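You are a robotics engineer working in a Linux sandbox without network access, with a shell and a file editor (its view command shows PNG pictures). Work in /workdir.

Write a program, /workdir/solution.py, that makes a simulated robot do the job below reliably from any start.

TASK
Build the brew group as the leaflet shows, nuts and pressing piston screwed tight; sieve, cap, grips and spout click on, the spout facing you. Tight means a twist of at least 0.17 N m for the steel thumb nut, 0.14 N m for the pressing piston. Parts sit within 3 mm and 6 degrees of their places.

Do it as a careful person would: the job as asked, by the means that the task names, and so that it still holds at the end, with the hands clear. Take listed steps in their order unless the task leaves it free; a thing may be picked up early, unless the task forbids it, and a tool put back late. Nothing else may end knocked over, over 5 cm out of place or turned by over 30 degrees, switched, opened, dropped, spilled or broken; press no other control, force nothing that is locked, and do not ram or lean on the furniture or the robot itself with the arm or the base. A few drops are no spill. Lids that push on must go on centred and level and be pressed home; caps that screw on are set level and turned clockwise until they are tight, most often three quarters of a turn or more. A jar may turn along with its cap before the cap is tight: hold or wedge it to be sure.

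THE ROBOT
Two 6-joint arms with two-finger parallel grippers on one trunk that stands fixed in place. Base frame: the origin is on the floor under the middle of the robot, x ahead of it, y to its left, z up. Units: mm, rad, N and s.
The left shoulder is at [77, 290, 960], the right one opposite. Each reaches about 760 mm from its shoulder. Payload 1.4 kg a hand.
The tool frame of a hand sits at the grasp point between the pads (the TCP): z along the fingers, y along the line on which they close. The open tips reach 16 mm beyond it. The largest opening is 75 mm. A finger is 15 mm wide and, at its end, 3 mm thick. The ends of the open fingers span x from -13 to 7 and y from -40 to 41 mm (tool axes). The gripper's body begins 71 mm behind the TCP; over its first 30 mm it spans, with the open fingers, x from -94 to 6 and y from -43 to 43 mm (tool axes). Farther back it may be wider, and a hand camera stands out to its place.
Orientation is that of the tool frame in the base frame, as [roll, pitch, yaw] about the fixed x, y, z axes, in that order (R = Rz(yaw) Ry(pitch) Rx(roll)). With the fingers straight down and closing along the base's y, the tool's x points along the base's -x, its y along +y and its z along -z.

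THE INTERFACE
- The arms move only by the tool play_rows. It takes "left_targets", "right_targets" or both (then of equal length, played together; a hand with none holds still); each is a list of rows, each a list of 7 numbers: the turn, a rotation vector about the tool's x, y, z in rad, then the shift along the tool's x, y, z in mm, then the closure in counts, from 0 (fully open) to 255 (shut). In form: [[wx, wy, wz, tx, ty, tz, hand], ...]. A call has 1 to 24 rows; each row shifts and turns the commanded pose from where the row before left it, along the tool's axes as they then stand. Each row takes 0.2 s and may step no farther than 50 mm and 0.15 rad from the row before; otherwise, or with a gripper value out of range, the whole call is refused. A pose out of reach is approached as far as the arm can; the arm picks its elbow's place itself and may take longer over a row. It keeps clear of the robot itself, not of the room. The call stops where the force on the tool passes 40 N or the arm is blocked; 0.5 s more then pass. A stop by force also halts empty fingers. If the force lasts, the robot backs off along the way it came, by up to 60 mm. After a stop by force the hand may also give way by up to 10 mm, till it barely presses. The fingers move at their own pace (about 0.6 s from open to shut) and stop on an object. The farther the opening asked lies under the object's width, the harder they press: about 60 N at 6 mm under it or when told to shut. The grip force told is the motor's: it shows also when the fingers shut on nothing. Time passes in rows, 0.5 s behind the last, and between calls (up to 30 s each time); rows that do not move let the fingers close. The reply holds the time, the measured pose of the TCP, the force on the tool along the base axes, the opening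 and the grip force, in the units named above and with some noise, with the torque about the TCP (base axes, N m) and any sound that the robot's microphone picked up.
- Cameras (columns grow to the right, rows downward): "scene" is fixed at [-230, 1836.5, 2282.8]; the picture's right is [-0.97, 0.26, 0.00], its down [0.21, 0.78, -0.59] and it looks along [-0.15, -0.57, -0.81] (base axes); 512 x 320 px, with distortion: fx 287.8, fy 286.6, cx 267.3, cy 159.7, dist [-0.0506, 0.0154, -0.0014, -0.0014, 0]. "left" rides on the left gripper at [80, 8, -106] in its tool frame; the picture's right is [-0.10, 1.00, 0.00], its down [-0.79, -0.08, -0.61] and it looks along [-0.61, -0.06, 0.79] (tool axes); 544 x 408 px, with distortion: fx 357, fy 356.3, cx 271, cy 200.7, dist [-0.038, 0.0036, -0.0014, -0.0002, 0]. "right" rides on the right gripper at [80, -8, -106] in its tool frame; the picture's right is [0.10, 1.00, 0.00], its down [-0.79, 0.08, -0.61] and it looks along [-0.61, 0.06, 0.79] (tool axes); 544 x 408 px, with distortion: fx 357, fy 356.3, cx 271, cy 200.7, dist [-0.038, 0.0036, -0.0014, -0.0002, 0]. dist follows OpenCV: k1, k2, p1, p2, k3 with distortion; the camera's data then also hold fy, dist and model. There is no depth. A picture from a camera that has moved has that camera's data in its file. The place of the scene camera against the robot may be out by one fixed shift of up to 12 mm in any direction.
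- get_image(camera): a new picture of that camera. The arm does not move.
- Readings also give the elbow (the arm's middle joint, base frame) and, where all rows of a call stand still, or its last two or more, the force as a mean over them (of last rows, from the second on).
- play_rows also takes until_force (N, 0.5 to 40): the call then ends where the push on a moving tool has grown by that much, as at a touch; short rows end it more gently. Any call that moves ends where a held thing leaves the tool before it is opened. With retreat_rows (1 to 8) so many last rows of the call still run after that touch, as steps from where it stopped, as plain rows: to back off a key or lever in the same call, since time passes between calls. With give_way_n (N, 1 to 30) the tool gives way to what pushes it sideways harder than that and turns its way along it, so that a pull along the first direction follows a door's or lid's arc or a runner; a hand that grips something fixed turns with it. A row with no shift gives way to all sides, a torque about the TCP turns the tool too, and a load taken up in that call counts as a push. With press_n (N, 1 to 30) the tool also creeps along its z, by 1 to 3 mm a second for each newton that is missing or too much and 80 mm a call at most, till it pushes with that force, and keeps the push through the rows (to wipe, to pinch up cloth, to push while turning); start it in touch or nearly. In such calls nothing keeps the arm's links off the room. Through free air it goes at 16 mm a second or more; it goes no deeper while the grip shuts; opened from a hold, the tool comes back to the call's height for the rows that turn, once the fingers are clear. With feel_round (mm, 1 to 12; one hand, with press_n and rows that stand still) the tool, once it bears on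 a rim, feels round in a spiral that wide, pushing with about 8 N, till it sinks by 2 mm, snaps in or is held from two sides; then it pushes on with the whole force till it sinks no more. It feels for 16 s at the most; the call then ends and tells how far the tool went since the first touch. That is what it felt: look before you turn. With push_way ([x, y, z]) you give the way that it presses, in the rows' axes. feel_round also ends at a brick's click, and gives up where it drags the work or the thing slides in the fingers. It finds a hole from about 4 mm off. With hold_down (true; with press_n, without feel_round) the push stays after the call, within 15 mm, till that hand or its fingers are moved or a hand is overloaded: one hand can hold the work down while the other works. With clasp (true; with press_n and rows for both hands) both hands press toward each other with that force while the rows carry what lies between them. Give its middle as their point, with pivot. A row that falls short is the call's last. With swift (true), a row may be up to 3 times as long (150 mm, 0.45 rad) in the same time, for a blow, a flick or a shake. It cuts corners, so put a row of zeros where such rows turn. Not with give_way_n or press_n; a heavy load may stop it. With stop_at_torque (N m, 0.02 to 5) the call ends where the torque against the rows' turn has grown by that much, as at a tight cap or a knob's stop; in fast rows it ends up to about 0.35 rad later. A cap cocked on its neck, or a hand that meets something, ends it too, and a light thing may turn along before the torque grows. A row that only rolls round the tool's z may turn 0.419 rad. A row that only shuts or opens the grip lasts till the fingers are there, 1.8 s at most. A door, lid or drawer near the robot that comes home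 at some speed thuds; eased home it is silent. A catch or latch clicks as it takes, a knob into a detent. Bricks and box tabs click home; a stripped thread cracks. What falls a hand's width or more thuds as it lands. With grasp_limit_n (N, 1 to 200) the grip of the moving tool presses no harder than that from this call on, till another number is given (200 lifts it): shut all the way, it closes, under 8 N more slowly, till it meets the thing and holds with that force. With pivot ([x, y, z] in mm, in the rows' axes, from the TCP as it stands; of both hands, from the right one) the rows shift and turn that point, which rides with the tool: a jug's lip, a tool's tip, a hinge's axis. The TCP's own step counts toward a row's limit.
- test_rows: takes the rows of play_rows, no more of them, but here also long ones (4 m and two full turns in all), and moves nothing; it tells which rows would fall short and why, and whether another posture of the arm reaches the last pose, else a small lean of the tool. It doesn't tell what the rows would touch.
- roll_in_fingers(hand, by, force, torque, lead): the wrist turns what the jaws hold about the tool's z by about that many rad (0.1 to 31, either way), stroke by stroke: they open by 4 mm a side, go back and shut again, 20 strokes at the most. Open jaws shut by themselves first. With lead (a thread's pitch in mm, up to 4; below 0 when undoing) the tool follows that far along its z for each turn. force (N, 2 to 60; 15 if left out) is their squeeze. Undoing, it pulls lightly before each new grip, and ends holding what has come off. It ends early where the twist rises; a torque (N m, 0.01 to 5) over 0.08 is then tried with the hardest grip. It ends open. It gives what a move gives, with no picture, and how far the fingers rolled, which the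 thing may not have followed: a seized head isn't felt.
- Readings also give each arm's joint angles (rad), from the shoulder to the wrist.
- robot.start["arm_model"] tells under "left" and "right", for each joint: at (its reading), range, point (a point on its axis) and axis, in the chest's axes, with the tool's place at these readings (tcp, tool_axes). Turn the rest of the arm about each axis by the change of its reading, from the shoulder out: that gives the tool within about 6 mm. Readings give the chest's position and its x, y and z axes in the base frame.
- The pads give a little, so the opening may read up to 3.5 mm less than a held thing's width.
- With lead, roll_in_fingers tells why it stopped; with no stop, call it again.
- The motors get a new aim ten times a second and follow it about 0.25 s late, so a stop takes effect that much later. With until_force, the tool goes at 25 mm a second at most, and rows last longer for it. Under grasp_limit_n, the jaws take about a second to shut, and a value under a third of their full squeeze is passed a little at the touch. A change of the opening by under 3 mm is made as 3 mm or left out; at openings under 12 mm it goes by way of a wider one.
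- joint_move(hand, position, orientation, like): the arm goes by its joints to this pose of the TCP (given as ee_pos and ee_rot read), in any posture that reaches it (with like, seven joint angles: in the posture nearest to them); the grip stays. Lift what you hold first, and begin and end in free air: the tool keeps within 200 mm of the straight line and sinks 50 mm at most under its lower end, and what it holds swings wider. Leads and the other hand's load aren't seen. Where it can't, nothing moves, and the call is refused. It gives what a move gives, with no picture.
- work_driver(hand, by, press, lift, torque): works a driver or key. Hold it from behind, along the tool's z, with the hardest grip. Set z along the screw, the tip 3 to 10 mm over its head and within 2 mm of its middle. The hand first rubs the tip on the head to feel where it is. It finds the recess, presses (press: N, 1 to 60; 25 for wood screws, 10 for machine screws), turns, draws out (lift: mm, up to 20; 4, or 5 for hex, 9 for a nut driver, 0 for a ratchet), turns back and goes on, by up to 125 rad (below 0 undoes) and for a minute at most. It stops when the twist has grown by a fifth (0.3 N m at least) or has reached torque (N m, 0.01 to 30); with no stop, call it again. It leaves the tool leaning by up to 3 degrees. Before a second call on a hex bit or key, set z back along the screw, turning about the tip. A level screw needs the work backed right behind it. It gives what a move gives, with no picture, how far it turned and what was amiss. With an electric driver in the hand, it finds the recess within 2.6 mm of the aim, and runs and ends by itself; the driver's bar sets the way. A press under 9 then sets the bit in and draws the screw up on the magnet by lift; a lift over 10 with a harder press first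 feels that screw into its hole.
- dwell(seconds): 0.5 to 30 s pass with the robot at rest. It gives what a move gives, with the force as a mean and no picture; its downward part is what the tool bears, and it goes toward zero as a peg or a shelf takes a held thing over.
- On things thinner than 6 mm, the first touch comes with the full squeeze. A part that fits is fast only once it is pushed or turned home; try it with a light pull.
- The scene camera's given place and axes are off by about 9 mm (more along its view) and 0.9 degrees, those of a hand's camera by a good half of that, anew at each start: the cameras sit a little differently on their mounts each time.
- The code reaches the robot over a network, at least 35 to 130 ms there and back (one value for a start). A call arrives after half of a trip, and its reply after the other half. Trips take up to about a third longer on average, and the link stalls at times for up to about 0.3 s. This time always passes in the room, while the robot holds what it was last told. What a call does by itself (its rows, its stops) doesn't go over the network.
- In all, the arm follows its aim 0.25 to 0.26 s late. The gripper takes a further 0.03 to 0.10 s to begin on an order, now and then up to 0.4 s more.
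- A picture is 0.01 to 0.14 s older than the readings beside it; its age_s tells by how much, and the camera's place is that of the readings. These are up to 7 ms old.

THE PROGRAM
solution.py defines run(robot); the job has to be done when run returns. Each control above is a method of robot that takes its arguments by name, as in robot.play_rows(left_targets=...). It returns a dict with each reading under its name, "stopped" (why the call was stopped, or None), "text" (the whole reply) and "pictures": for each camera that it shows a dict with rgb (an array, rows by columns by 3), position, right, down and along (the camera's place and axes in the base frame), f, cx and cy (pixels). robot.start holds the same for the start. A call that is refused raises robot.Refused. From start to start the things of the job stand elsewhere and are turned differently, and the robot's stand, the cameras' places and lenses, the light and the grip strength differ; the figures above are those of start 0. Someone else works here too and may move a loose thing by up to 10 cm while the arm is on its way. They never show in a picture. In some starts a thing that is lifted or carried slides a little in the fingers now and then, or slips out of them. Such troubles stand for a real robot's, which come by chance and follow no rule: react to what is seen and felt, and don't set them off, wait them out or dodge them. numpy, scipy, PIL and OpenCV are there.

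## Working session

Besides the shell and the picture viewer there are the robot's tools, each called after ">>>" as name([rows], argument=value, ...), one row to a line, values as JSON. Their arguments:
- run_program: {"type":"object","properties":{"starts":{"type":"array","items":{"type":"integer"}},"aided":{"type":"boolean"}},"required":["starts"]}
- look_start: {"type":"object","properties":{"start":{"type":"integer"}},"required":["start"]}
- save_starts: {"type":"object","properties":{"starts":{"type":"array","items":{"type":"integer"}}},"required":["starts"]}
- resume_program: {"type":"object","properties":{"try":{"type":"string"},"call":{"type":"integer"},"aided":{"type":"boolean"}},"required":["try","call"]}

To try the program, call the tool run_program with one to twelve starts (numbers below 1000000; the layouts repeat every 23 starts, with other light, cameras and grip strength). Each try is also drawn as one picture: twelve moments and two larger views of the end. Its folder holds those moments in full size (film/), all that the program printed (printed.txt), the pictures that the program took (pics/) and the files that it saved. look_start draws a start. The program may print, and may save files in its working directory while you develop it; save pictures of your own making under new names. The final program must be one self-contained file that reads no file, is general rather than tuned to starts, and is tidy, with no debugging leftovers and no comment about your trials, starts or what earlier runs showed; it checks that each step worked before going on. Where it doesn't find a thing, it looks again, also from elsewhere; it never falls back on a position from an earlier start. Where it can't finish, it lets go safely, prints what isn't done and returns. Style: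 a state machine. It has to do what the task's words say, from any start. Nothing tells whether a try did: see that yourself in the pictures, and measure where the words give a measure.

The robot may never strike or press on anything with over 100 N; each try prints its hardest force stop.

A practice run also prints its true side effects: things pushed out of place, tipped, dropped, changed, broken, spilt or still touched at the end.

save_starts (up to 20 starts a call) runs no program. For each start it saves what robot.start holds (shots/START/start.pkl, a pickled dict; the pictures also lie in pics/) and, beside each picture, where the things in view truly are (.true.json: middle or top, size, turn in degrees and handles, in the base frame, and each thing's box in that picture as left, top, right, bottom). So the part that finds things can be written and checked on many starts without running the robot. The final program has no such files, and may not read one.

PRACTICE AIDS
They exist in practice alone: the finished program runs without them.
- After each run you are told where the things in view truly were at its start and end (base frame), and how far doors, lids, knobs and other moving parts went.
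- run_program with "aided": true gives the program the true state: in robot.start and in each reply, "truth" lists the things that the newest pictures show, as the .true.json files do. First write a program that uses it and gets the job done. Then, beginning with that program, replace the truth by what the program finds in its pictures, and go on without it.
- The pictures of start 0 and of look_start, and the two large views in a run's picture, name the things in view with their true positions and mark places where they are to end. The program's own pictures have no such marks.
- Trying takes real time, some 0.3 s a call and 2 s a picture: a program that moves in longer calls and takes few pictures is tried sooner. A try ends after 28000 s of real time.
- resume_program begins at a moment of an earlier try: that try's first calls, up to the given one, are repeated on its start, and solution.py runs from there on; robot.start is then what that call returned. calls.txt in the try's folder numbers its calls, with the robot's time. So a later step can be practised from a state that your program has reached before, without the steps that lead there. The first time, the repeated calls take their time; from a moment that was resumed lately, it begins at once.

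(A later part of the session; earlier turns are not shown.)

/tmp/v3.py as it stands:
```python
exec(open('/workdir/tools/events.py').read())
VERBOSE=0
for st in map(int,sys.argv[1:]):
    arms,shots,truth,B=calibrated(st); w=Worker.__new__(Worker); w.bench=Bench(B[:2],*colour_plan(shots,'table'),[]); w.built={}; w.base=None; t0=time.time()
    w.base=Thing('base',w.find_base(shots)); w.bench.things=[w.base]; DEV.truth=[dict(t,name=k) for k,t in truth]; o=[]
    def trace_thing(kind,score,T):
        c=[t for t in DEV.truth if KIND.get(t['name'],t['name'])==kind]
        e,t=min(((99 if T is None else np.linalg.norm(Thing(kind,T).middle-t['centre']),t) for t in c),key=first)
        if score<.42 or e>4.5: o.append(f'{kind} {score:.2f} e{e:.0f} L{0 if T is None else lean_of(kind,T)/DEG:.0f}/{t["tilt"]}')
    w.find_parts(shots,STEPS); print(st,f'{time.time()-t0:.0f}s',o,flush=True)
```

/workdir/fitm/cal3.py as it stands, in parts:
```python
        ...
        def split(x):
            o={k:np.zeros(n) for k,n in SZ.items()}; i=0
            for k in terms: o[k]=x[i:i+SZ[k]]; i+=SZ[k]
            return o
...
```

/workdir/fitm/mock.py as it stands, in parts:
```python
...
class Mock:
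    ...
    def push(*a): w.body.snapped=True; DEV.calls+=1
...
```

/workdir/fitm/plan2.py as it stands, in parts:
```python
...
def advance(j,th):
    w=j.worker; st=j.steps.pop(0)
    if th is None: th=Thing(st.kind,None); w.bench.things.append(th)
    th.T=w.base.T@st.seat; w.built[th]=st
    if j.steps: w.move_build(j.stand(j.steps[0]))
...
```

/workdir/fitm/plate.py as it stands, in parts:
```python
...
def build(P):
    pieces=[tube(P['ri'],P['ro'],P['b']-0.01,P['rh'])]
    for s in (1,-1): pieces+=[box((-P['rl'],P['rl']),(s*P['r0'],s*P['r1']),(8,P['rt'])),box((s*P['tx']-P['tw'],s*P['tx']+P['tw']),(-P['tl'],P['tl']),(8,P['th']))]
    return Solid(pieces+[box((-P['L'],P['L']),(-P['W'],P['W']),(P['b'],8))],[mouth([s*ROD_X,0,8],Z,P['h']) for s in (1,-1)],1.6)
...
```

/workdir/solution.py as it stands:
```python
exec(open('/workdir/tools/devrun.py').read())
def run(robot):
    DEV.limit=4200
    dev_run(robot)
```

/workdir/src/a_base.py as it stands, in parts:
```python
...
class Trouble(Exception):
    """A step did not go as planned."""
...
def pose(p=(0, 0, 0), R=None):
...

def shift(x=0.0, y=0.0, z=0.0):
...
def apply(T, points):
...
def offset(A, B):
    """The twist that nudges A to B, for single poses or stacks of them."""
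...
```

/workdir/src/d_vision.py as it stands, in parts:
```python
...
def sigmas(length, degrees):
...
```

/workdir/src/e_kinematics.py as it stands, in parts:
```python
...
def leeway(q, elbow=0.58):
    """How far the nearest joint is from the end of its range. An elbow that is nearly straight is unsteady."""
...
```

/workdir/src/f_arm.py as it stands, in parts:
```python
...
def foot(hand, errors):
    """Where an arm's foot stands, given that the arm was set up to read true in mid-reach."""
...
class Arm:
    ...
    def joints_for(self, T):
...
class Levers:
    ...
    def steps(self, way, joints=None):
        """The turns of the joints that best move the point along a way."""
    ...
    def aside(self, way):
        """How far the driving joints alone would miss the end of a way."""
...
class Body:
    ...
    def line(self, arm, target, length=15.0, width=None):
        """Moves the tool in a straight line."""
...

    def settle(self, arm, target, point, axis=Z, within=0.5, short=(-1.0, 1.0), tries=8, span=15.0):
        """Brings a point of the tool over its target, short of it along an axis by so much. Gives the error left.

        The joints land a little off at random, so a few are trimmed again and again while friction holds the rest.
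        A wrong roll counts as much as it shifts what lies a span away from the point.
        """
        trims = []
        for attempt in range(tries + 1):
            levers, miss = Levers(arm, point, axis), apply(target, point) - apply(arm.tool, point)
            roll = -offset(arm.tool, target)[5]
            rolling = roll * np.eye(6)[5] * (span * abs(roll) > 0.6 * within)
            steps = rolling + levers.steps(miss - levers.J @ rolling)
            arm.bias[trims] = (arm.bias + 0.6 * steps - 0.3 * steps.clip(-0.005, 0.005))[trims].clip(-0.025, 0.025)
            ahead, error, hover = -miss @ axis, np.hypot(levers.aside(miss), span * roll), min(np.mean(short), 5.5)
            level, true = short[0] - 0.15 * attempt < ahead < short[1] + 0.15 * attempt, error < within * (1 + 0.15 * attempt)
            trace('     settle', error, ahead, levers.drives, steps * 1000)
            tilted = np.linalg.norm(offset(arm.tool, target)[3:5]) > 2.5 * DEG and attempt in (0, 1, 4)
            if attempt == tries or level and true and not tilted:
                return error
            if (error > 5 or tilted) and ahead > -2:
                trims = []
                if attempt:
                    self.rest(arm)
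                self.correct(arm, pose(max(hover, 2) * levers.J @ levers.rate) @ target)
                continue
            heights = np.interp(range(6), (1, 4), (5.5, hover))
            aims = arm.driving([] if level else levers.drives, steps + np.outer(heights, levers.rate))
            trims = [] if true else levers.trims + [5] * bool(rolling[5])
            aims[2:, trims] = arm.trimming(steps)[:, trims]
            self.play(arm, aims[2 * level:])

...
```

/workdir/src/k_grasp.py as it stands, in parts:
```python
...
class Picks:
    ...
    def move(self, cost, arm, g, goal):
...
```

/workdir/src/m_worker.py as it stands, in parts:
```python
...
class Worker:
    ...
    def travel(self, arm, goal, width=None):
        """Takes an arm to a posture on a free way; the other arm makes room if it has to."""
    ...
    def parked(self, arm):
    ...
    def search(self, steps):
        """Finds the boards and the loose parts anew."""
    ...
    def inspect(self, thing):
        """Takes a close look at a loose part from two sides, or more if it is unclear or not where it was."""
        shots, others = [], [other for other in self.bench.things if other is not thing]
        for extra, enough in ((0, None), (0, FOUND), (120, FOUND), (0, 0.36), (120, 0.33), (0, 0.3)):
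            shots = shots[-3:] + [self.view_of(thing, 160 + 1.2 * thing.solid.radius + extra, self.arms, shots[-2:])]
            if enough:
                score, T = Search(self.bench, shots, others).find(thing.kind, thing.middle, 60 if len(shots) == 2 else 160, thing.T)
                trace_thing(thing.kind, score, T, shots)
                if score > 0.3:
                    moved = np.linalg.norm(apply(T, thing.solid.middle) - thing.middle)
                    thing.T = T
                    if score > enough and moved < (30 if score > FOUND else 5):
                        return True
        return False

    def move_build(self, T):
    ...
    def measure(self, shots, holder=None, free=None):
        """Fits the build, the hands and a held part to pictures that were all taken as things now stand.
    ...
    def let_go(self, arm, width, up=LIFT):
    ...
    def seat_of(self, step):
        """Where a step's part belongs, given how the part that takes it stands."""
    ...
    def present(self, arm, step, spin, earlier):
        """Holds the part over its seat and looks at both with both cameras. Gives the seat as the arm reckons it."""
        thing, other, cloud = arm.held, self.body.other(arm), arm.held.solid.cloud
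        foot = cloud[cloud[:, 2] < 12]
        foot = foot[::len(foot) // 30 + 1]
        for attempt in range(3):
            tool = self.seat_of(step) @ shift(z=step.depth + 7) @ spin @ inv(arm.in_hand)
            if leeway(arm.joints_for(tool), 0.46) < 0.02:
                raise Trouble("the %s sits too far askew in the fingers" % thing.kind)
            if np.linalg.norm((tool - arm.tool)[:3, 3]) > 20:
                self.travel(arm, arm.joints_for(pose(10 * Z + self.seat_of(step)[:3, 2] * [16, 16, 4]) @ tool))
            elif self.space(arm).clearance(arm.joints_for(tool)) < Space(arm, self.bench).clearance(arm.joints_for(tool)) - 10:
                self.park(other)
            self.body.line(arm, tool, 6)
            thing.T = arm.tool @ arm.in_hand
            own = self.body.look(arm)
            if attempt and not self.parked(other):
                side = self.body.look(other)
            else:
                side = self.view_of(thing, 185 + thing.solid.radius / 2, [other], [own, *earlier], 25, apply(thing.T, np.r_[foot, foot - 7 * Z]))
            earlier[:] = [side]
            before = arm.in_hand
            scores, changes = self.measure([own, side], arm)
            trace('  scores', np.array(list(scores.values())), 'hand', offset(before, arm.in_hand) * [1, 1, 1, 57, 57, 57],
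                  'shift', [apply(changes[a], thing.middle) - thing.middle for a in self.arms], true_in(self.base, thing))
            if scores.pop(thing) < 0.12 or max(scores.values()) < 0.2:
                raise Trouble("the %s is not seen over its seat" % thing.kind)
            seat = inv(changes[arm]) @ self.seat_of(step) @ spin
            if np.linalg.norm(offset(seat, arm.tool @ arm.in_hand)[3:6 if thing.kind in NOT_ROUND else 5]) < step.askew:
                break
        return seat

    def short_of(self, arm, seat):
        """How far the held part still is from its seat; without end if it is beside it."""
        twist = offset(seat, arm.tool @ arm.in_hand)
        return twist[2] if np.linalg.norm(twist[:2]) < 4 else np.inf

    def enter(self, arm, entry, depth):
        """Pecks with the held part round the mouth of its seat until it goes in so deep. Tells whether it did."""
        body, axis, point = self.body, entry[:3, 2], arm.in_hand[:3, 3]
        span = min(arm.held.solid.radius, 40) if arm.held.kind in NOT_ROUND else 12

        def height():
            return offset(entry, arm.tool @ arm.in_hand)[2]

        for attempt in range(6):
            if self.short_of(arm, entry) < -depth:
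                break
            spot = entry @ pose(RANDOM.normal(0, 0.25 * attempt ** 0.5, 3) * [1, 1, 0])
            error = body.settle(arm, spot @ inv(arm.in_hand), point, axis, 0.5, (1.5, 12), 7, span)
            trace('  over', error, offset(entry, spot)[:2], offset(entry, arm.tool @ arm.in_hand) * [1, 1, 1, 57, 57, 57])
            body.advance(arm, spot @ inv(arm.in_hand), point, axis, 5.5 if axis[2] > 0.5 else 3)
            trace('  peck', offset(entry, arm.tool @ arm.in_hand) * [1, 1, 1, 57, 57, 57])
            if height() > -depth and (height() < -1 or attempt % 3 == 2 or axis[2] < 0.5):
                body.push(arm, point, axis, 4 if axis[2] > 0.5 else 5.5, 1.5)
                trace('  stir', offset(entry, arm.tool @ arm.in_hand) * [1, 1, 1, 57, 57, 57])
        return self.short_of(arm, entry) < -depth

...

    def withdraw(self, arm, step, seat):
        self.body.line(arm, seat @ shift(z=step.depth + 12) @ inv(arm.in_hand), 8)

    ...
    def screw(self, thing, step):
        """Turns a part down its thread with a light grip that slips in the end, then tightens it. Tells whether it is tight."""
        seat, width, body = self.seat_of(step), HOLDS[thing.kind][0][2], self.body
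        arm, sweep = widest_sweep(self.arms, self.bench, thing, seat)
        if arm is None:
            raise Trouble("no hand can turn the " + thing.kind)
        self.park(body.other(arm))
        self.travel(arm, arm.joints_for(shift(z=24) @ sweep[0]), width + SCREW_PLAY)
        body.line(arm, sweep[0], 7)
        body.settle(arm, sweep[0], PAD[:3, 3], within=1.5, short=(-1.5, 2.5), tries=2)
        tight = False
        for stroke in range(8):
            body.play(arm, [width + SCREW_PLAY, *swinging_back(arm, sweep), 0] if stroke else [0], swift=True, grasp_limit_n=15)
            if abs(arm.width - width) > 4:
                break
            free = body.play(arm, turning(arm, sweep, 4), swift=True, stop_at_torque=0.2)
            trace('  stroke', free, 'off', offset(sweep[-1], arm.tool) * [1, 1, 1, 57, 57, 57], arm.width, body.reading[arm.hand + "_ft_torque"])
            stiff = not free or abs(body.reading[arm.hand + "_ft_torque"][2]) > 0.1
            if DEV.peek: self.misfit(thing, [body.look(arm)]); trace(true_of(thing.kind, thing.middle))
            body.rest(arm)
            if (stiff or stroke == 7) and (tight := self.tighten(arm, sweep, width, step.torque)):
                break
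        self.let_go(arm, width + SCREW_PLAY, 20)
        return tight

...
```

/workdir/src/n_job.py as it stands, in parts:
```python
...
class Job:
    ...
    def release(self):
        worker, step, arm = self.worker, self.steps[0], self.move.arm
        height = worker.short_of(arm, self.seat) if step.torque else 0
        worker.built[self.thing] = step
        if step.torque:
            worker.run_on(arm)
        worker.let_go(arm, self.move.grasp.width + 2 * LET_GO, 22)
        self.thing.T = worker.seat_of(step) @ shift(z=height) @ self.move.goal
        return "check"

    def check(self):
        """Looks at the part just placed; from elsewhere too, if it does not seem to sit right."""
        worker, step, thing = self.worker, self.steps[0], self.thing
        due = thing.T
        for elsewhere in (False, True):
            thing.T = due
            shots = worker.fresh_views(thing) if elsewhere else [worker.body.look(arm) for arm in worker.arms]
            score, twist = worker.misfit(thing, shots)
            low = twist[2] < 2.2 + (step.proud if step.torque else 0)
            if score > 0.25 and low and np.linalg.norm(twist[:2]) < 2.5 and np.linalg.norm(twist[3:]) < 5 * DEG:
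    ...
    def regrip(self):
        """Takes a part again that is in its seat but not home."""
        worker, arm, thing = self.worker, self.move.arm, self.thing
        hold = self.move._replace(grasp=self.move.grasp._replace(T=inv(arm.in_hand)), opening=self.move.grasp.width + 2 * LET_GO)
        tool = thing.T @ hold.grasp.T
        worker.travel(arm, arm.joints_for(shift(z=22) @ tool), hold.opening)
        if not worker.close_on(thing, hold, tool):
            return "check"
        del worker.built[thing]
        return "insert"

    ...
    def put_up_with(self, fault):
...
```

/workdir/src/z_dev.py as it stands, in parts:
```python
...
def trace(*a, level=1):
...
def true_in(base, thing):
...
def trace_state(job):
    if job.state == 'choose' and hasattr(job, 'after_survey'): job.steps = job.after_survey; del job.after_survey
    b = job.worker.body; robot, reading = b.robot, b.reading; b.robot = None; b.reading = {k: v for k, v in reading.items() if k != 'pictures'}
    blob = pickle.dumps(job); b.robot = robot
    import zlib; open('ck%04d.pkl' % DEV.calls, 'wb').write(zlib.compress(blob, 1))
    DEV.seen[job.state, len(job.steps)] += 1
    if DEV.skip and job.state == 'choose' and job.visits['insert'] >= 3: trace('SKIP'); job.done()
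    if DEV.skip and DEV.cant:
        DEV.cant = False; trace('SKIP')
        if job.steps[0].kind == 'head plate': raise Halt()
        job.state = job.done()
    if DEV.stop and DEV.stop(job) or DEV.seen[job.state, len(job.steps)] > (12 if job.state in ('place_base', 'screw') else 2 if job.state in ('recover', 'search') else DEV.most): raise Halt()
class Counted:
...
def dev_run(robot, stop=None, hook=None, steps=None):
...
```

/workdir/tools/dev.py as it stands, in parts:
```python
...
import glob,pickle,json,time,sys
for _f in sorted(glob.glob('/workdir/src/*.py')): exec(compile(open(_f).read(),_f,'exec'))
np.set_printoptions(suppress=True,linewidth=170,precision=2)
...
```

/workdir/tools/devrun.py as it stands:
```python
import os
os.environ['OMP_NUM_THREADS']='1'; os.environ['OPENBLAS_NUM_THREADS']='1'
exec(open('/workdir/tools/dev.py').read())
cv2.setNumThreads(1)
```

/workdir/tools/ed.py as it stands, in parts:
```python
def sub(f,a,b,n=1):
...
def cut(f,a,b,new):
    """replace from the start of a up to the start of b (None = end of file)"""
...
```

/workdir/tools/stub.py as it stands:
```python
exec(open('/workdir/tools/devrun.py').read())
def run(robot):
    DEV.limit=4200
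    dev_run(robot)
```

```bash
cd /workdir; cat tools/ed.py; sed -i "s/for t in c),key=first)/for t in c),key=first,default=(0,{'tilt':'?'}))/" /tmp/v3.py; (python3 /tmp/v3.py 1 2 3 4 5 6 7 8 9 > /tmp/v3.txt 2>&1 &) ; cat src/k_grasp.py; cat fitm/mock.py
```

```text
def sub(f,a,b,n=1):
    import glob
    f=glob.glob('/workdir/src/'+f+'*')[0]; s=open(f).read(); assert a in s,(f,a); open(f,'w').write(s.replace(a,b,n))
def cut(f,a,b,new):
    """replace from the start of a up to the start of b (None = end of file)"""
    import glob
    f=glob.glob('/workdir/src/'+f+'*')[0]; s=open(f).read(); i=s.index(a); j=s.index(b,i+1) if b else len(s); open(f,'w').write(s[:i]+new+s[j:])
# ---------------------------------------------------------------- grasps

HOLDS = {  # where the fingers may close on a part: point, direction, width, how far the tips reach past, and a cost
    "ejector piston": [((0, 0, 41.5), X, 29.5, 3.5, 0), ((0, 0, 31.6), X, 37.6, 6, 0.3)],
    "locking pin": [((0, 0, 53), X, 13.9, 2, 0), ((0, 0, 50), X, 13.9, -0.5, 0.4), ((0, 0, 30.1), Z, 60.2, 3, 2),
                    ((0, 0, 31), X, 8.8, 2, 2)],
    "piston ring": [((s * 16.6, 0, 5), X, 5.8, 0.9, 0) for s in (1, -1)],
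    "sieve": [((0, 0, 4), X, 37.8, 3.5, 0), ((0, 0, 4), X, 37.8, 2, 0.5)],
    "cylinder": [((0, 0, 41), Y, 52, 7, 0), ((0, 0, 26), Y, 47.1, 6, 0.7)],
    "spring": [((0, 0, 50), X, 13.4, 6, 0), ((0, 0, 42), X, 13.4, 4, 0.5)],
    "side frame": [((0, 0, 94), Y, 51.8, 10, 0.3), ((0, 0, 80), Y, 51.8, 1.5, 1)] + [((0, y, 96), X, 5.8, 4, 0) for y in (-19, 19)],
    "head plate": [((x, 0, 6.5), Y, 57.5, 4, abs(x) / 40) for x in (0, -25, 25, -50, 50)]
    + [((s * 45.8, 0, 5.5), X, 60.4, 1.5, 1.8) for s in (1, -1)] + [((s * 45, 0, 7), X, 62, 2, 3) for s in (1, -1)],
    "thumb nut": [((0, 0, 10), X, 24.6, 4, 0)],
    "pressing piston": [((0, 0, 52), X, 27.8, 7, 0), ((0, 0, 27.7), X, 46, 6, 1.5)],
    "plunger": [((0, 0, 26), X, 11.8, 4, 0), ((0, 0, 22), X, 11.8, 3, 0.5), ((0, 0, 15), Z, 30, 3, 2)],
    "cap": [((0, 0, 8), X, 23.9, 5, 0)],
    "spout": [((0, 0, 10), X, 15.8, 6, 0), ((0, -12, 14.1), Y, 39.8, 2.5, 1)],
    "grip": [((0, 0, 7.3), Y, 30, 4, 0), ((0, 0, 7.3), X, 14, 4, 0.3)],
}
NO_WAY = 12  # the cost of a pose from which a part cannot go straight to its seat
Grasp = collections.namedtuple("Grasp", "T width cost")
Move = collections.namedtuple("Move", "cost arm grasp pick opening goal")


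@functools.cache
def grasps(kind):
    """The tool poses, in a part's frame, that hold it with nothing but the pads touching."""
    found, tilts = [], np.arange(-180, 180, 6 if kind == "locking pin" else 10) * DEG
    for point, axis, width, depth, cost in HOLDS[kind]:
        down = X if axis[2] else -Z
        for sign, tilt in itertools.product((1, -1) if kind in NOT_ROUND or axis[2] else (1,), tilts):
            T = pose(point, np.c_[np.cross(sign * axis, down), sign * axis, down]) @ turn(Y, tilt) @ shift(0.2 * depth - 1, 0, depth - TIP)
            cloud = apply(inv(T), SOLIDS[kind].cloud)
            margin = np.where(abs(cloud[:, 1]) > width / 2 + 1.2, 1.8, -0.4)
            fingers = min((FINGERS["left", s].distance(cloud - s * width / 2 * Y) - margin).min() for s in (1, -1))
            if fingers > 0 and cloud[cloud[:, 0] < 110, 2].min() > -56:
                found.append(Grasp(T, width, cost))
    return found


def alike(kind, T):
    """All the poses in which a part lies just as it does at T."""
    if kind not in NOT_ROUND:
        T = T @ turn(Z, np.arctan2(T[2, 1], T[2, 0]) + np.pi / 2)
    poses = T @ symmetries(kind)
    if kind in EITHER_WAY_UP:
        poses = np.concatenate([poses, poses @ shift(z=2 * SOLIDS[kind].middle[2]) @ turn(X, np.pi)])
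    return poses


def steady_rests(kind, now):
    """The rests to lay a part down in, none worse than its present one, each in the ways that differ to the fingers."""
    found = []
    for rest in rests(kind):
        rolls = kind not in NOT_ROUND and abs(rest[2, 2]) < 0.99
        steady = sum(falls_back(kind, rest, turn(axis, 7 * DEG) @ rest) for axis in (X, Y, -X, -Y)) >= 3
        if (steady or rolls) and lean_of(kind, rest) < lean_of(kind, now) + 20 * DEG:
            found += list(alike(kind, rest)[::1 if kind in NOT_ROUND else 12 if rolls else 24])
    return found


def strain(arm, tools, ways):
    """How awkward tool poses are for an arm that also has to get away from them along the ways; inf where it cannot."""
    costs, downward = np.full(tools.shape[:-2], np.inf), (tools[..., 2, 2] < 0) & (abs(tools[..., 2, 1]) < 0.5)
    tools = tools[downward]
    postures = arm.rough_joints(tools)
    spare = np.min([leeway(postures)] + [leeway(arm.rough_joints(pose(way) @ tools)) + 0.03 for way in ways], 0)
    lowest = (tools[:, 2, :3] @ HAND_CORNERS.T).min(1) + tools[:, 2, 3]
    cost = (3 * (0.25 - spare).clip(0) + 0.08 * postures[:, 5] ** 2 + 0.3 * postures[:, 4] ** 2
            + 0.6 * np.arccos(-tools[:, 2, 2].clip(-1, 1)) ** 2 + 3 * tools[:, 2, 1] ** 2)
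    costs[downward] = np.where((spare > 0.08) & (lowest > TABLE + 4), cost, np.inf)
    return costs


def tightness(space, tool, way, width):
    """The least clearance along a straight way from a tool pose."""
    least = AMPLE
    for share in np.linspace(0, 1, int(np.linalg.norm(way) / 18) + 2):
        least = min(least, space.clearance(space.arm.rough_joints(pose(share * way) @ tool), width))
        if least < 0:
            break
    return least


def cheapest(costs, surcharge, limit=np.inf, most=40):
    """The least cost and its index, where a surcharge that takes time to reckon is added as needed."""
    best = limit, None
    for k in np.argsort(costs)[:most]:
        if costs[k] < best[0] - 0.05:
            best = min(best, (costs[k] + surcharge(k), k), key=first)
    return best if best[1] is not None else (np.inf, None)


def askew(tools, yaw, roll):
    """Tool poses that are turned about their fingertips: round the vertical, and so that one finger is the higher."""
    turned = turn(Z, yaw * DEG) @ tools @ turn(X, roll * DEG)
    turned[..., :3, 3] = tools[..., :3, 3] + PAD[2, 3] * (tools - turned)[..., :3, 2]
    return turned


class Picks:
    """The ways to pick a part up as it lies. Bold ones are askew, pass close by things or stop short at a board's edge."""

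    def __init__(self, spaces, grasps_, thing, bold=False):
        self.spaces, self.grasps, self.cloud = {arm: copy.copy(space) for arm, space in spaces.items()}, grasps_, thing.cloud
        for space in self.spaces.values():
            space.graze, space.margin, space.give = (9, 1.5, 3) if bold else (4, 4, 0)
        yaws = (0, -12, 12, -25, 25, -38, 38)[:1 if not bold else 3 if thing.solid.radius > 35 else 7]
        twists = list(itertools.product(yaws, (0, -12, 12) if bold else (0,)))
        square = alike(thing.kind, thing.T) @ np.array([grasp.T for grasp in grasps_])[:, None]
        self.tools = np.concatenate([askew(square, *twist) for twist in twists], 1)
        own = np.add.outer([grasp.cost for grasp in grasps_], np.abs(twists).sum(1).repeat(square.shape[1]) / 20)
        self.strain = {arm: own if arm.held else strain(arm, self.tools, [LIFT * Z]) + own for arm in spaces}
        self.best = functools.cache(self.best)

    def opening(self, arm, tool, width):
        """A surcharge for a tight spot, and how wide to open the fingers there."""
        best, space = (np.inf, 0), self.spaces[arm]
        if arm.held:
            return 0, width
        shut = min(space.finger_gap(tool, width + 2 * spare, space.points) for spare in (0, 3))
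        for spare in (10, 6, 3.5) + (14,) * bool(space.give) if shut > 0.5 else ():
            opening = min(width + 2 * spare, WIDEST)
            gap = min(tightness(space, tool, LIFT * Z, opening), 2 * space.finger_gap(tool, opening, self.cloud) - space.give)
            cost = 0.05 * max(5 + space.give - gap, 0) ** 2 + 0.1 * max(5 - shut, 0) + 0.08 * abs(10 - spare)
            cost += 0.3 * space.sunk(tool, opening)
            best = min(best, (cost if gap > 0.5 else np.inf, opening))
            if gap > 4 + space.give or gap < -8:
                break
        return best

    def best(self, arm, g):
        return cheapest(self.strain[arm][g], lambda k: self.opening(arm, self.tools[g, k], self.grasps[g].width)[0], most=60)

    def move(self, cost, arm, g, goal):
        tool = self.tools[g, self.best(arm, g)[1]]
        return Move(cost, arm, self.grasps[g], tool, self.opening(arm, tool, self.grasps[g].width)[1], goal)


class Handling:
    """The ways in which the arms can take one part and bring it to its seat, or to a better place on the bench."""

    def __init__(self, arms, bench, thing, step, seat):
        """A part in hand keeps its grasp."""
        self.bench, self.thing, self.kind, self.grasps = bench, thing, thing.kind, grasps(thing.kind)
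        if holders := [arm for arm in arms if arm.held is thing]:
            arms, self.grasps = holders, [Grasp(inv(arm.in_hand), arm.width + 1, 0) for arm in holders]
        self.holds = np.array([grasp.T for grasp in self.grasps])[:, None]
        self.spaces = {arm: Space(arm, bench, thing) for arm in arms}
        self.pairs = list(itertools.product(arms, range(len(self.grasps))))
        self.way_in = (step.depth + 22 - 12 * seat[2, 2]) * seat[:3, 2]
        self.places = seat @ shift(z=0 if step.torque else step.proud) @ symmetries(self.kind) @ self.holds
        tilt = np.arccos(-self.places[..., 2, 2].clip(-1, 1))
        self.place_strain = {arm: strain(arm, self.places, [self.way_in]) + step.fuss * tilt ** 2 for arm in arms}
        for costs in self.place_strain.values() if step.torque else ():  # room for the first quarter turn
            costs += sum(np.roll(costs - costs.min(1, keepdims=True, initial=99), k, 1).clip(0, 0.6) for k in (2, 4, 6))
        self.place, self.picks = functools.cache(self.place), Picks(self.spaces, self.grasps, thing)

    def place(self, arm, g):
        def surcharge(k):
            gap = min(tightness(self.spaces[arm], self.places[g, k], self.way_in, self.grasps[g].width + spare)
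                      for spare in (0, 2 * LET_GO))
            return 0.2 * max(6 - gap, 0) if gap > 0.5 else np.inf
        return cheapest(self.place_strain[arm][g], surcharge)

    def to_seat(self, T=None):
        """The best move straight to the seat, as the part lies or from another pose, or None. Its goal is counted from the seat."""
        picks = self.picks if T is None else Picks(self.spaces, self.grasps, Thing(self.kind, T))
        least = np.array([picks.strain[arm][g].min() + self.place_strain[arm][g].min() for arm, g in self.pairs])

        def surcharge(k):
            cost = self.place(*self.pairs[k])[0]
            return cost + picks.best(*self.pairs[k])[0] - least[k] if np.isfinite(cost) else cost

        cost, k = cheapest(least, surcharge, most=80)
        return None if k is None else picks.move(cost, *self.pairs[k], symmetries(self.kind)[self.place(*self.pairs[k])[1]])

    def free_spots(self, allowed):
        """Level places with room round them: some handy for each arm, and one between them."""
        bench, radius = self.bench, self.thing.solid.radius
        taken = np.zeros(PLAN.shape[:2], bool)
        taken[cells_of(next(iter(self.spaces.values())).points)] = True
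        ground = bench.ground(PLAN)
        level = np.maximum(depth_in(ground > TABLE), depth_in(ground == TABLE))
        room = np.minimum(depth_in(~taken), bench.room - 10) - radius
        worth = np.where(allowed & (level > radius + 8) & (room > 12), 5 * room.clip(None, 50), -np.inf)
        for anchor in ((430, 290), (430, -270), (400, 0), (360, 330), (360, -300)):
            cell = np.unravel_index((worth - np.linalg.norm(PLAN[..., :2] - anchor, axis=2)).argmax(), worth.shape)
            if np.isfinite(worth[cell]):
                yield np.r_[PLAN[cell][:2], ground[cell]]
            worth[np.linalg.norm(PLAN - PLAN[cell], axis=2) < 60] = -np.inf

    def prospects(self, poses):
        """What it would cost to bring the part to its seat from each of the poses; where it cannot be, how it leans."""
        tools = np.array([alike(self.kind, T) for T in poses])[:, None] @ self.holds
        own = np.array([grasp.cost for grasp in self.grasps])
        costs = [strain(arm, tools, [LIFT * Z]).min(2) + own + [self.place(arm, g)[0] for g in range(len(own))]
                 for arm in self.spaces]
        return np.minimum(np.min(costs, (0, 2)), NO_WAY + 4 * lean_of(self.kind, poses[0]))

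    def to_bench(self, allowed=True, bold=False, limit=np.inf):
        """The best move to a place on the bench, or None. A part may be let go tilted where it drops into its rest."""
        picks = Picks(self.spaces, self.grasps, self.thing, True) if bold else self.picks
        options, extremes, onward = [], self.thing.solid.extremes, {}
        for spot, rest in itertools.product(self.free_spots(allowed), steady_rests(self.kind, self.thing.T)):
            poses = np.array([standing(*spot, yaw) @ rest for yaw in np.arange(0, 360, 20) * DEG])
            rested = poses[:1] if self.kind not in NOT_ROUND and abs(rest[2, 2]) > 0.99 else poses
            after = np.resize(self.prospects(rested), len(poses))
            for arm, g in self.pairs:
                least, axis = picks.strain[arm][g].min() + 0.5 * lean_of(self.kind, rest), (rest @ self.grasps[g].T)[:3, 1]
                for tilt in (0, -10, 10, -20, 20, -30, 30) if np.isfinite(least) and abs(axis[2]) < 0.5 else ():
                    tipped = turn(unit(axis * [1, 1, 0]), tilt * DEG) @ rest
                    if tilt == 0 or falls_back(self.kind, rest, turn(unit(axis * [1, 1, 0]), 1.4 * tilt * DEG) @ rest):
                        goals = poses @ inv(rest) @ shift(z=-apply(tipped, extremes)[:, 2].min()) @ tipped
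                        costs = least + after + strain(arm, goals @ self.grasps[g].T, [LIFT * Z]) + abs(tilt) / 60
                        options += [(costs[k], arm, g, goals[k], rested[k % len(rested)], after[k])
                                    for k in np.argsort(costs)[:5] if costs[k] < limit]

        def surcharge(k):
            _, arm, g, goal, T, prospect = options[k]
            extra = picks.best(arm, g)[0] - picks.strain[arm][g].min()
            if np.isfinite(extra):
                gap = tightness(self.picks.spaces[arm], goal @ self.grasps[g].T, LIFT * Z, min(self.grasps[g].width + 16, WIDEST))
                extra += 0.2 * max(6 - gap, 0) if gap > 0.5 else np.inf
            if np.isfinite(extra) and prospect < NO_WAY:
                if T.tobytes() not in onward:
                    onward[T.tobytes()] = move.cost if (move := self.to_seat(T)) else NO_WAY + 4 * lean_of(self.kind, T)
                extra += onward[T.tobytes()] - prospect
            return extra

        cost, k = cheapest(np.array([option[0] for option in options]), surcharge, limit, None)
        return None if k is None else picks.move(cost, *options[k][1:4])

    def detour(self, allowed=True, limit=np.inf):
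        """A move to the bench for less than a limit, or None; a bold one only where it saves much."""
        move = self.to_bench(allowed, False, limit)
        limit = move.cost if move else limit
        return limit > 7 and self.to_bench(allowed, True, limit - 2.5) or move

    def next_move(self):
        """The best move, or None, and whether it goes straight to the seat."""
        direct = self.to_seat()
        detour = None if direct and direct.cost < 3.3 else self.detour(limit=direct.cost - 1 if direct else np.inf)
        return detour or direct, bool(direct and not detour)

    def anyhow(self):
        """The easiest move that lays a held part on the bench, however it then comes to lie."""
        (arm, _), extremes = self.pairs[0], apply(inv(self.grasps[0].T), self.thing.solid.extremes)
        options = itertools.product(self.free_spots(True), range(-90, 91, 30), (-20, 0, 20, 40))
        tools = [hand_pose(spot, heading * DEG, pitch * DEG) for spot, heading, pitch in options]
        tools = np.array([shift(z=max(TIP, -(extremes @ T[2, :3]).min())) @ T for T in tools])
        goals = tools @ inv(self.grasps[0].T)
        costs = strain(arm, tools, [LIFT * Z]) + [lean_of(self.kind, T) for T in goals]
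        return Move(costs.min(), arm, self.grasps[0], None, None, goals[costs.argmin()])


exec(open('/workdir/tools/devrun.py').read())
class Mock:
    class Refused(Exception): pass
    def __init__(s,w): s.w=w; s.q={a.hand:a.q.copy() for a in w.arms}; s.T={a.hand:forward(a.hand,a.aim) for a in w.arms}; s.width={a.hand:a.width for a in w.arms}; s.t=0; s.obj=10
    def reading(s):
        r=dict(text='',stopped=None,time=s.t)
        for h,q in s.q.items(): sd=SIDE[h]; r.update({h+'_joint angles':[-sd*q[0],q[1],0,q[2],q[3],sd*q[4]+np.pi/2,sd*q[5]],h+'_ee_pos':forward(h,q)[:3,3],h+'_gripper_width':s.width[h],h+'_contact_force':0,h+'_ft_torque':[0,0,0]})
        return r
    def play_rows(s,swift=False,grasp_limit_n=None,stop_at_torque=None,**kw):
        (k,rows),=kw.items(); h=k.split('_')[0]; a=s.w.body.arms[h]; assert len(rows)<=24
        for r in rows:
            assert np.linalg.norm(r[:3])<=.15*(3 if swift else 1) and np.linalg.norm(r[3:6])<=50*(3 if swift else 1)
            s.T[h]=nudge(s.T[h],np.r_[r[3:6],r[:3]]); aim=inverse(h,s.T[h])+RANDOM.normal(0,.0015,6); d,f=a.resistance(aim); e=aim+d-s.q[h]
            s.q[h]=np.where(abs(e)>1.15*f,aim+d-np.sign(e)*f,s.q[h]); s.t+=.2; s.width[h]=75*(1-r[6]/255) if r[6]<255 else s.obj-1.5
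        return s.reading()
    def joint_move(s,hand,position,orientation): s.T[hand]=pose(position,Rotation.from_euler('xyz',orientation).as_matrix()); return s.reading()
def mocked(run,n):
    job=ck(run,n); w=job.worker; m=Mock(w); w.body.robot=Counted(m); DEV.t0=time.time(); DEV.limit=1e9
    for a in w.arms: a.__dict__.setdefault('bias',np.zeros(6))
    w.bench.holders=np.concatenate([apply(b.T,HOLDERS[b.kind].cloud) for b in w.bench.boards])
    w.body.snapped=False; job.visits,job.faults,job.seat,job.steps=collections.Counter(),[],None,list(STEPS)
    class S:
        def __init__(s,arm): s.arm=arm; s.camera=arm.tool@arm.mount; DEV.calls+=1; DEV.pics+=1
    w.body.look=S; w.measure=lambda shots,holder=None,free=None:({t:.6 for t in [w.base,*w.built]+([holder.held] if holder else [])},{a:np.eye(4) for a in w.arms})
    def last(arm,th): return .6,np.zeros(3)
    w.last_look=last; co=w.close_on
    def close(th,mv,tool): m.obj=mv.grasp.width; return co(th,mv,tool)
    w.close_on=close
    def insp(th):
        s=w.view_of(th,160+1.2*th.solid.radius,w.arms); w.view_of(th,160+1.2*th.solid.radius,w.arms,[s]); return True
    w.inspect=insp; w.search=lambda steps:None
    def lab(): m.obj=8; w.view_of(w.base,270,[a for a in w.arms if not a.held])
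    w.look_at_base=lab; sc=w.screw; pd=w.put_down
    def put(mv):
        th=mv.arm.held; pd(mv); up=mv.goal[2,:3]
        c=[u for r in rests(th.kind) for u in alike(th.kind,r)[:,2,:3]] if th.kind in NOT_ROUND else [(r@S_)[2,:3]*f for r in rests(th.kind) for S_ in symmetries(th.kind,360) for f in ([[1,1,1],[1,-1,-1]] if th.kind in EITHER_WAY_UP else [1])]
        u=max(c,key=lambda u:u@up); mid=apply(mv.goal,th.solid.middle); th.T=pose(mid,swing(mv.goal[:3,:3]@u,Z))@pose(-mid)@mv.goal; th.T=shift(z=(w.bench.ground(th.cloud)-th.cloud[:,2]).max())@th.T
    w.put_down=put
    def screw(th,st): sc(th,st); th.T=w.seat_of(st); return True
    w.screw=screw; DEV.peek=False; w.drag_force=0.1; db=w.drag_base
    def drag(g): w.drag_force=.3; db(g); w.move_build(g)
    w.drag_base=drag
    def push(*a): w.body.snapped=True; DEV.calls+=1
    w.body.push=push
    return job
trace_motion=lambda *a:None; true_in=lambda *a:''
def trace_state(job): trace('==',job.state,job.steps[0].kind if job.steps else '',f'cpu {time.process_time():.0f} pics {DEV.pics} t {DEV.time:.0f}')
if __name__=='__main__': mocked(sys.argv[1],int(sorted(glob.glob(f'/workdir/runs/{sys.argv[1]}/ck*'))[1][-8:-4])).run()
```

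```bash
cd /workdir; cat > /tmp/e1.py <<'EOF'
exec(open('/workdir/tools/ed.py').read())
sub('m_','''        foot = foot[::len(foot) // 30 + 1]
        for attempt in range(3):
''','''        foot, seat = foot[::len(foot) // 30 + 1], None
        for attempt in range(4):
''')
sub('m_','''            if attempt and not self.parked(other):''','''            if seat is not None and not self.parked(other):''')
cut('m_','''            before = arm.in_hand
''','''    def short_of''','''            before, stand = arm.in_hand, self.base.T
            scores, changes = self.measure([own, side], arm)
            trace('  scores', np.array(list(scores.values())), 'hand', offset(before, arm.in_hand) * [1, 1, 1, 57, 57, 57],
                  'shift', [apply(changes[a], thing.middle) - thing.middle for a in self.arms], true_in(self.base, thing))
            if scores.pop(thing) < 0.25 - 0.04 * attempt or max(scores.values()) < 0.2:
                seat, arm.in_hand = None, before
                self.move_build(stand)
                continue
            seat = inv(changes[arm]) @ self.seat_of(step) @ spin
            if np.linalg.norm(offset(seat, arm.tool @ arm.in_hand)[3:6 if thing.kind in NOT_ROUND else 5]) < step.askew * max(attempt, 1):
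                break
        if seat is None:
            raise Trouble("the %s is not seen over its seat" % thing.kind)
        return seat

''')
sub('m_','''    def withdraw(self''','''    def tamp(self, arm, seat):
        """Pushes the piston ring down with a fingertip on either side of the piston's boss."""
        tips = pose(apply(seat, 9 * Z), arm.tool[:3, :3]) @ shift(z=-TIP)
        self.body.line(arm, shift(z=13) @ tips, 7, 33)
        error = self.body.settle(arm, tips, TIP * Z, Z, 0.8, (7, 17), 5, hover=12)
        self.body.advance(arm, tips, TIP * Z, Z, 6)
        trace('  tamp', error, offset(seat, arm.tool @ shift(z=TIP))[:3])
        self.body.push(arm, TIP * Z, Z, 6)
        trace('  tamp', offset(seat, arm.tool @ shift(z=TIP))[:3])
        self.let_go(arm, 37, 24)

    def withdraw(self''')
sub('f_','''tries=8, span=15.0):''','''tries=8, span=15.0, hover=0.0):''')
sub('f_','''            ahead, error, hover = -miss @ axis, np.hypot(levers.aside(miss), span * roll), min(np.mean(short), 5.5)
''','''            ahead, error = -miss @ axis, np.hypot(levers.aside(miss), span * roll)
''')
sub('f_','''(1, 4), (5.5, hover))''','''(1, 4), (max(hover, 5.5), hover))''')
sub('m_','''0.5, (1.5, 12), 7, span)''','''0.5, (1.5, 12), 7, span, 5.5)''')
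sub('m_','''short=(-1.5, 2.5), tries=2)''','''short=(-1.5, 2.5), tries=2, hover=0.5)''')
sub('n_','''        self.thing.T = worker.seat_of(step) @ shift(z=height) @ self.move.goal
        return "check"
''','''        self.thing.T = worker.seat_of(step) @ shift(z=height) @ self.move.goal
        return "tamp" if step.kind == "piston ring" else "check"

    def tamp(self):
        worker, arm = self.worker, self.move.arm
        over = shift(z=30) @ self.seat @ inv(arm.in_hand)
        if (abs(offset(over, arm.tool)) > sigmas(25, 6)).any():
            worker.travel(arm, arm.joints_for(over), 33)
        worker.tamp(arm, self.seat)
        self.thing.T = worker.seat_of(self.steps[0])
        return "check"
''')
sub('n_','''        if score > 0.3:
            return "regrip" if self.visits["regrip"] < 3 else self.put_up_with("does not sit right")
''','''        if score > 0.3:
            remedy = "tamp" if thing.kind == "piston ring" else "regrip"
            return remedy if self.visits[remedy] < 3 else self.put_up_with("does not sit right")
''')
sub('n_','''        tool = thing.T @ hold.grasp.T
        worker.travel''','''        tool = thing.T @ hold.grasp.T
        if leeway(arm.joints_for(tool)) < 0.04 or abs(tool[2, 1]) > 0.14:
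            tool = pose(apply(tool, PAD[:3, 3]), (self.seat @ hold.grasp.T)[:3, :3]) @ inv(PAD)
        worker.travel''')
sub('z_',"(12 if job.state in ('place_base', 'screw') else 2 if job.state in ('recover', 'search') else DEV.most)","(12 if job.state in ('place_base', 'screw', 'clear_way') else 4 if job.state == 'recover' else 3 if job.state == 'search' else 8)")
sub('z_',"job.visits['insert'] >= 3","job.visits['insert'] >= 5")
EOF
python3 /tmp/e1.py; grep -n "settle(" src/*.py | cut -c1-200
cat > tools/build.py <<'EOF'
"""Concatenates src/ into one file and strips the development hooks. usage: build.py [out]"""
import ast, glob, re, sys
src = ''.join(open(f).read() for f in sorted(glob.glob('/workdir/src/*.py')) if 'z_dev' not in f)
lines = src.split('\n'); drop = set()
def is_dev(n):
    return any(isinstance(x, ast.Name) and (x.id.startswith('trace') or x.id == 'DEV') for x in ast.walk(n))
for n in ast.walk(ast.parse(src)):
    if isinstance(n, ast.Expr) and is_dev(n) or isinstance(n, ast.If) and is_dev(n.test):
        drop |= set(range(n.lineno - 1, n.end_lineno))
out = '\n'.join(l for k, l in enumerate(lines) if k not in drop).rstrip() + '\n\n\ndef run(robot):\n    Job(robot).run()\n'
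out = re.sub(r'error = ((?:self\.)?body\.settle\()', r'\1', out)
assert not re.search(r'\btrace|\bDEV\b|true_in|true_of|open\(', out), re.findall(r'.*(?:\btrace|\bDEV\b|true_in|true_of|open\().*', out)
ast.parse(out)
open(sys.argv[1] if len(sys.argv) > 1 else '/workdir/solution.py', 'w').write(out); print(len(out.split('\n')), 'lines')
EOF
python3 tools/build.py /tmp/sol.py; python3 -m pyflakes /tmp/sol.py 2>&1 | head -20; (timeout 500 python3 fitm/mock.py 028_start14 > /tmp/mock.txt 2>&1; tail -30 /tmp/mock.txt | cut -c1-160)
```

```text
src/f_arm.py:242:    def settle(self, arm, target, point, axis=Z, within=0.5, short=(-1.0, 1.0), tries=8, span=15.0, hover=0.0):
src/m_worker.py:334:            error = body.settle(arm, shift(z=sunk + 1.3 * attempt) @ tool, PAD[:3, 3], within=1.4, tries=3)
src/m_worker.py:435:            error = body.settle(arm, spot @ inv(arm.in_hand), point, axis, 0.5, (1.5, 12), 7, span, 5.5)
src/m_worker.py:466:        error = self.body.settle(arm, tips, TIP * Z, Z, 0.8, (7, 17), 5, hover=12)
src/m_worker.py:513:        body.settle(arm, sweep[0], PAD[:3, 3], within=1.5, short=(-1.5, 2.5), tries=2, hover=0.5)
python3.13: No module named pyflakes
   0 == place_base ejector piston cpu 1 pics 0 t 0
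Traceback (most recent call last):
  File "/workdir/fitm/mock.py", line 48, in <module>
    if __name__=='__main__': mocked(sys.argv[1],int(sorted(glob.glob(f'/workdir/runs/{sys.argv[1]}/ck*'))[1][-8:-4])).run()
                             ~~~~~~~~~~~~~~~~~~~~~~~~~~~~~~~~~~~~~~~~~~~~~~~~~~~~~~~~~~~~~~~~~~~~~~~~~~~~~~~~~~~~~~~~~~~~^^
  File "/workdir/src/n_job.py", line 20, in run
    self.state = getattr(self, self.state)() if self.visits[self.state] <= PATIENCE else "finish"
                 ~~~~~~~~~~~~~~~~~~~~~~~~~^^
  File "/workdir/src/n_job.py", line 74, in place_base
    self.worker.drag_base(self.stand(self.steps[0]))
    ~~~~~~~~~~~~~~~~~~~~~^^^^^^^^^^^^^^^^^^^^^^^^^^^
  File "/workdir/fitm/mock.py", line 41, in drag
    def drag(g): w.drag_force=.3; db(g); w.move_build(g)
                                  ~~^^^
  File "/workdir/src/m_worker.py", line 254, in drag_base
    taken = (self.bench.ground(PLAN) > TABLE) | (self.bench.room == 0) & (PLAN[..., 0] > self.bench.near_edge + 20)
                                                                                         ^^^^^^^^^^^^^^^^^^^^
AttributeError: 'Bench' object has no attribute 'near_edge'Traceback (most recent call last):
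  File "/workdir/tools/build.py", line 12, in <module>
    assert not re.search(r'\btrace|\bDEV\b|true_in|true_of|open\(', out), re.findall(r'.*(?:\btrace|\bDEV\b|true_in|true_of|open\().*', out)
           ^^^^^^^^^^^^^^^^^^^^^^^^^^^^^^^^^^^^^^^^^^^^^^^^^^^^^^^^^^^^^
AssertionError: ['    def traced(self, item, edges):', '        _, pixels, normals = self.traced(item, edges)', '            points, pixels, normals = view.traced(item, edges[k])', '    def traced(picture, points, tangents, mount):', '        scores = scores + (field * doubled(traced(picture, points, tangents, nominal)[1])).sum((1, 2))', '            pixels, normals = traced(*outline, mount)', '            J = np.array([((traced(*outline, nudge(mount, 1e-4 * e))[0] - pixels) * normals).sum(1) for e in np.eye(6)]) / 1e-4', '    _, pixels, normals = view.traced(item, edges)', '            _, pixels, normals = view.traced(item, edges)']
```

```bash
cd /workdir; python3 - <<'EOF'
s=open('tools/build.py').read()
s=s.replace("x.id.startswith('trace') or","re.fullmatch(r'trace(_\\w+)?', x.id) or").replace(r"\btrace|",r"\btrace[_(]|")
open('tools/build.py','w').write(s)
s=open('fitm/mock.py').read()
s=s.replace("    w.body.snapped=False;","    w.bench.near_edge=284\n    w.body.snapped=False;")
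open('fitm/mock.py','w').write(s)
EOF
python3 tools/build.py /tmp/sol.py; (timeout 550 python3 fitm/mock.py 028_start14 > /tmp/mock.txt 2>&1; grep -v settle /tmp/mock.txt | tail -12 | cut -c1-160; grep -A8 "== tamp" /tmp/mock.txt | cut -c1-150); cat /tmp/v3.txt; grep -n "list(fits)" /tmp/sol.py
```

```text
2890 lines
 525   scores [0.6, 0.6, 0.6, 0.6, 0.6, 0.6, 0.6, 0.6, 0.6, 0.6, 0.6, 0.6, 0.6, 0.6, 0.6, 0.6, 0.6, 0.6, 0.6] hand [0.0, 0.0, 0.0, 0.0, -0.0, 0.0] shift [[0.0, 
 525 == insert grip cpu 29 pics 101 t 708
 527   over 0.17 [0.0, 0.0] [0.6, -1.0, 5.7, -0.2, -0.1, -0.0]
 528   peck [-1.0, 0.8, -5.4, 1.1, 1.0, -0.0]
 529   push 11.0 1.5 [-1.0, 0.8, 2.1, 1.1, 1.0, -0.0]
 529 == release grip cpu 29 pics 101 t 711
 531 == check grip cpu 29 pics 101 t 713
 533   misfit grip 0.6 [0.0, 0.0, 0.0, 0.0, 0.0, -0.0] 
 533 == done grip cpu 29 pics 103 t 713
 533 == choose  cpu 29 pics 103 t 713
 533 == finish  cpu 29 pics 103 t 713
The brew group is built.
  97 == tamp piston ring cpu 10 pics 18 t 133
  98      settle 4.3 13.4 [1] [0.0, 33.1, 0.0, -17.0, -6.5, 0.0]
  99      settle 0.26 13.3 [1] [0.0, 33.0, 0.0, -0.9, -0.8, 0.0]
 100   tamp 0.26 [2.6, 0.6, 2.8]
 101   tamp [2.6, 0.6, 2.8]
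 103 == check piston ring cpu 10 pics 18 t 137
 105   misfit piston ring 0.6 [0.0, 0.0, 0.0, 0.0, 0.0, 0.0] 
 105 == done piston ring cpu 10 pics 20 t 137
 105 == choose sieve cpu 10 pics 20 t 137
1 41s []
2 48s ['ejector piston 0.48 e6 L5/0', 'plunger 0.60 e7 L4/0']
```

```bash
cd /workdir; cp -r src /tmp/src_029; cat > solution.py <<'EOF'
exec(open('/workdir/tools/devrun.py').read())
def run(robot):
    DEV.limit=6600
    dev_run(robot)
EOF
cp solution.py tools/stub.py; sleep 200; cat /tmp/v3.txt; df -h /workdir | tail -1
```

```text
1 41s []
2 48s ['ejector piston 0.48 e6 L5/0', 'plunger 0.60 e7 L4/0']
3 25s ['locking pin 0.67 e5 L92/0']
4 55s []
5 31s ['cap 0.45 e5 L132/131']
6 34s ['locking pin 0.50 e6 L86/0', 'grip 0.65 e5 L3/0']
7 44s []
8 31s []
/dev/vda        252G  5.2G   76G   7% /
```

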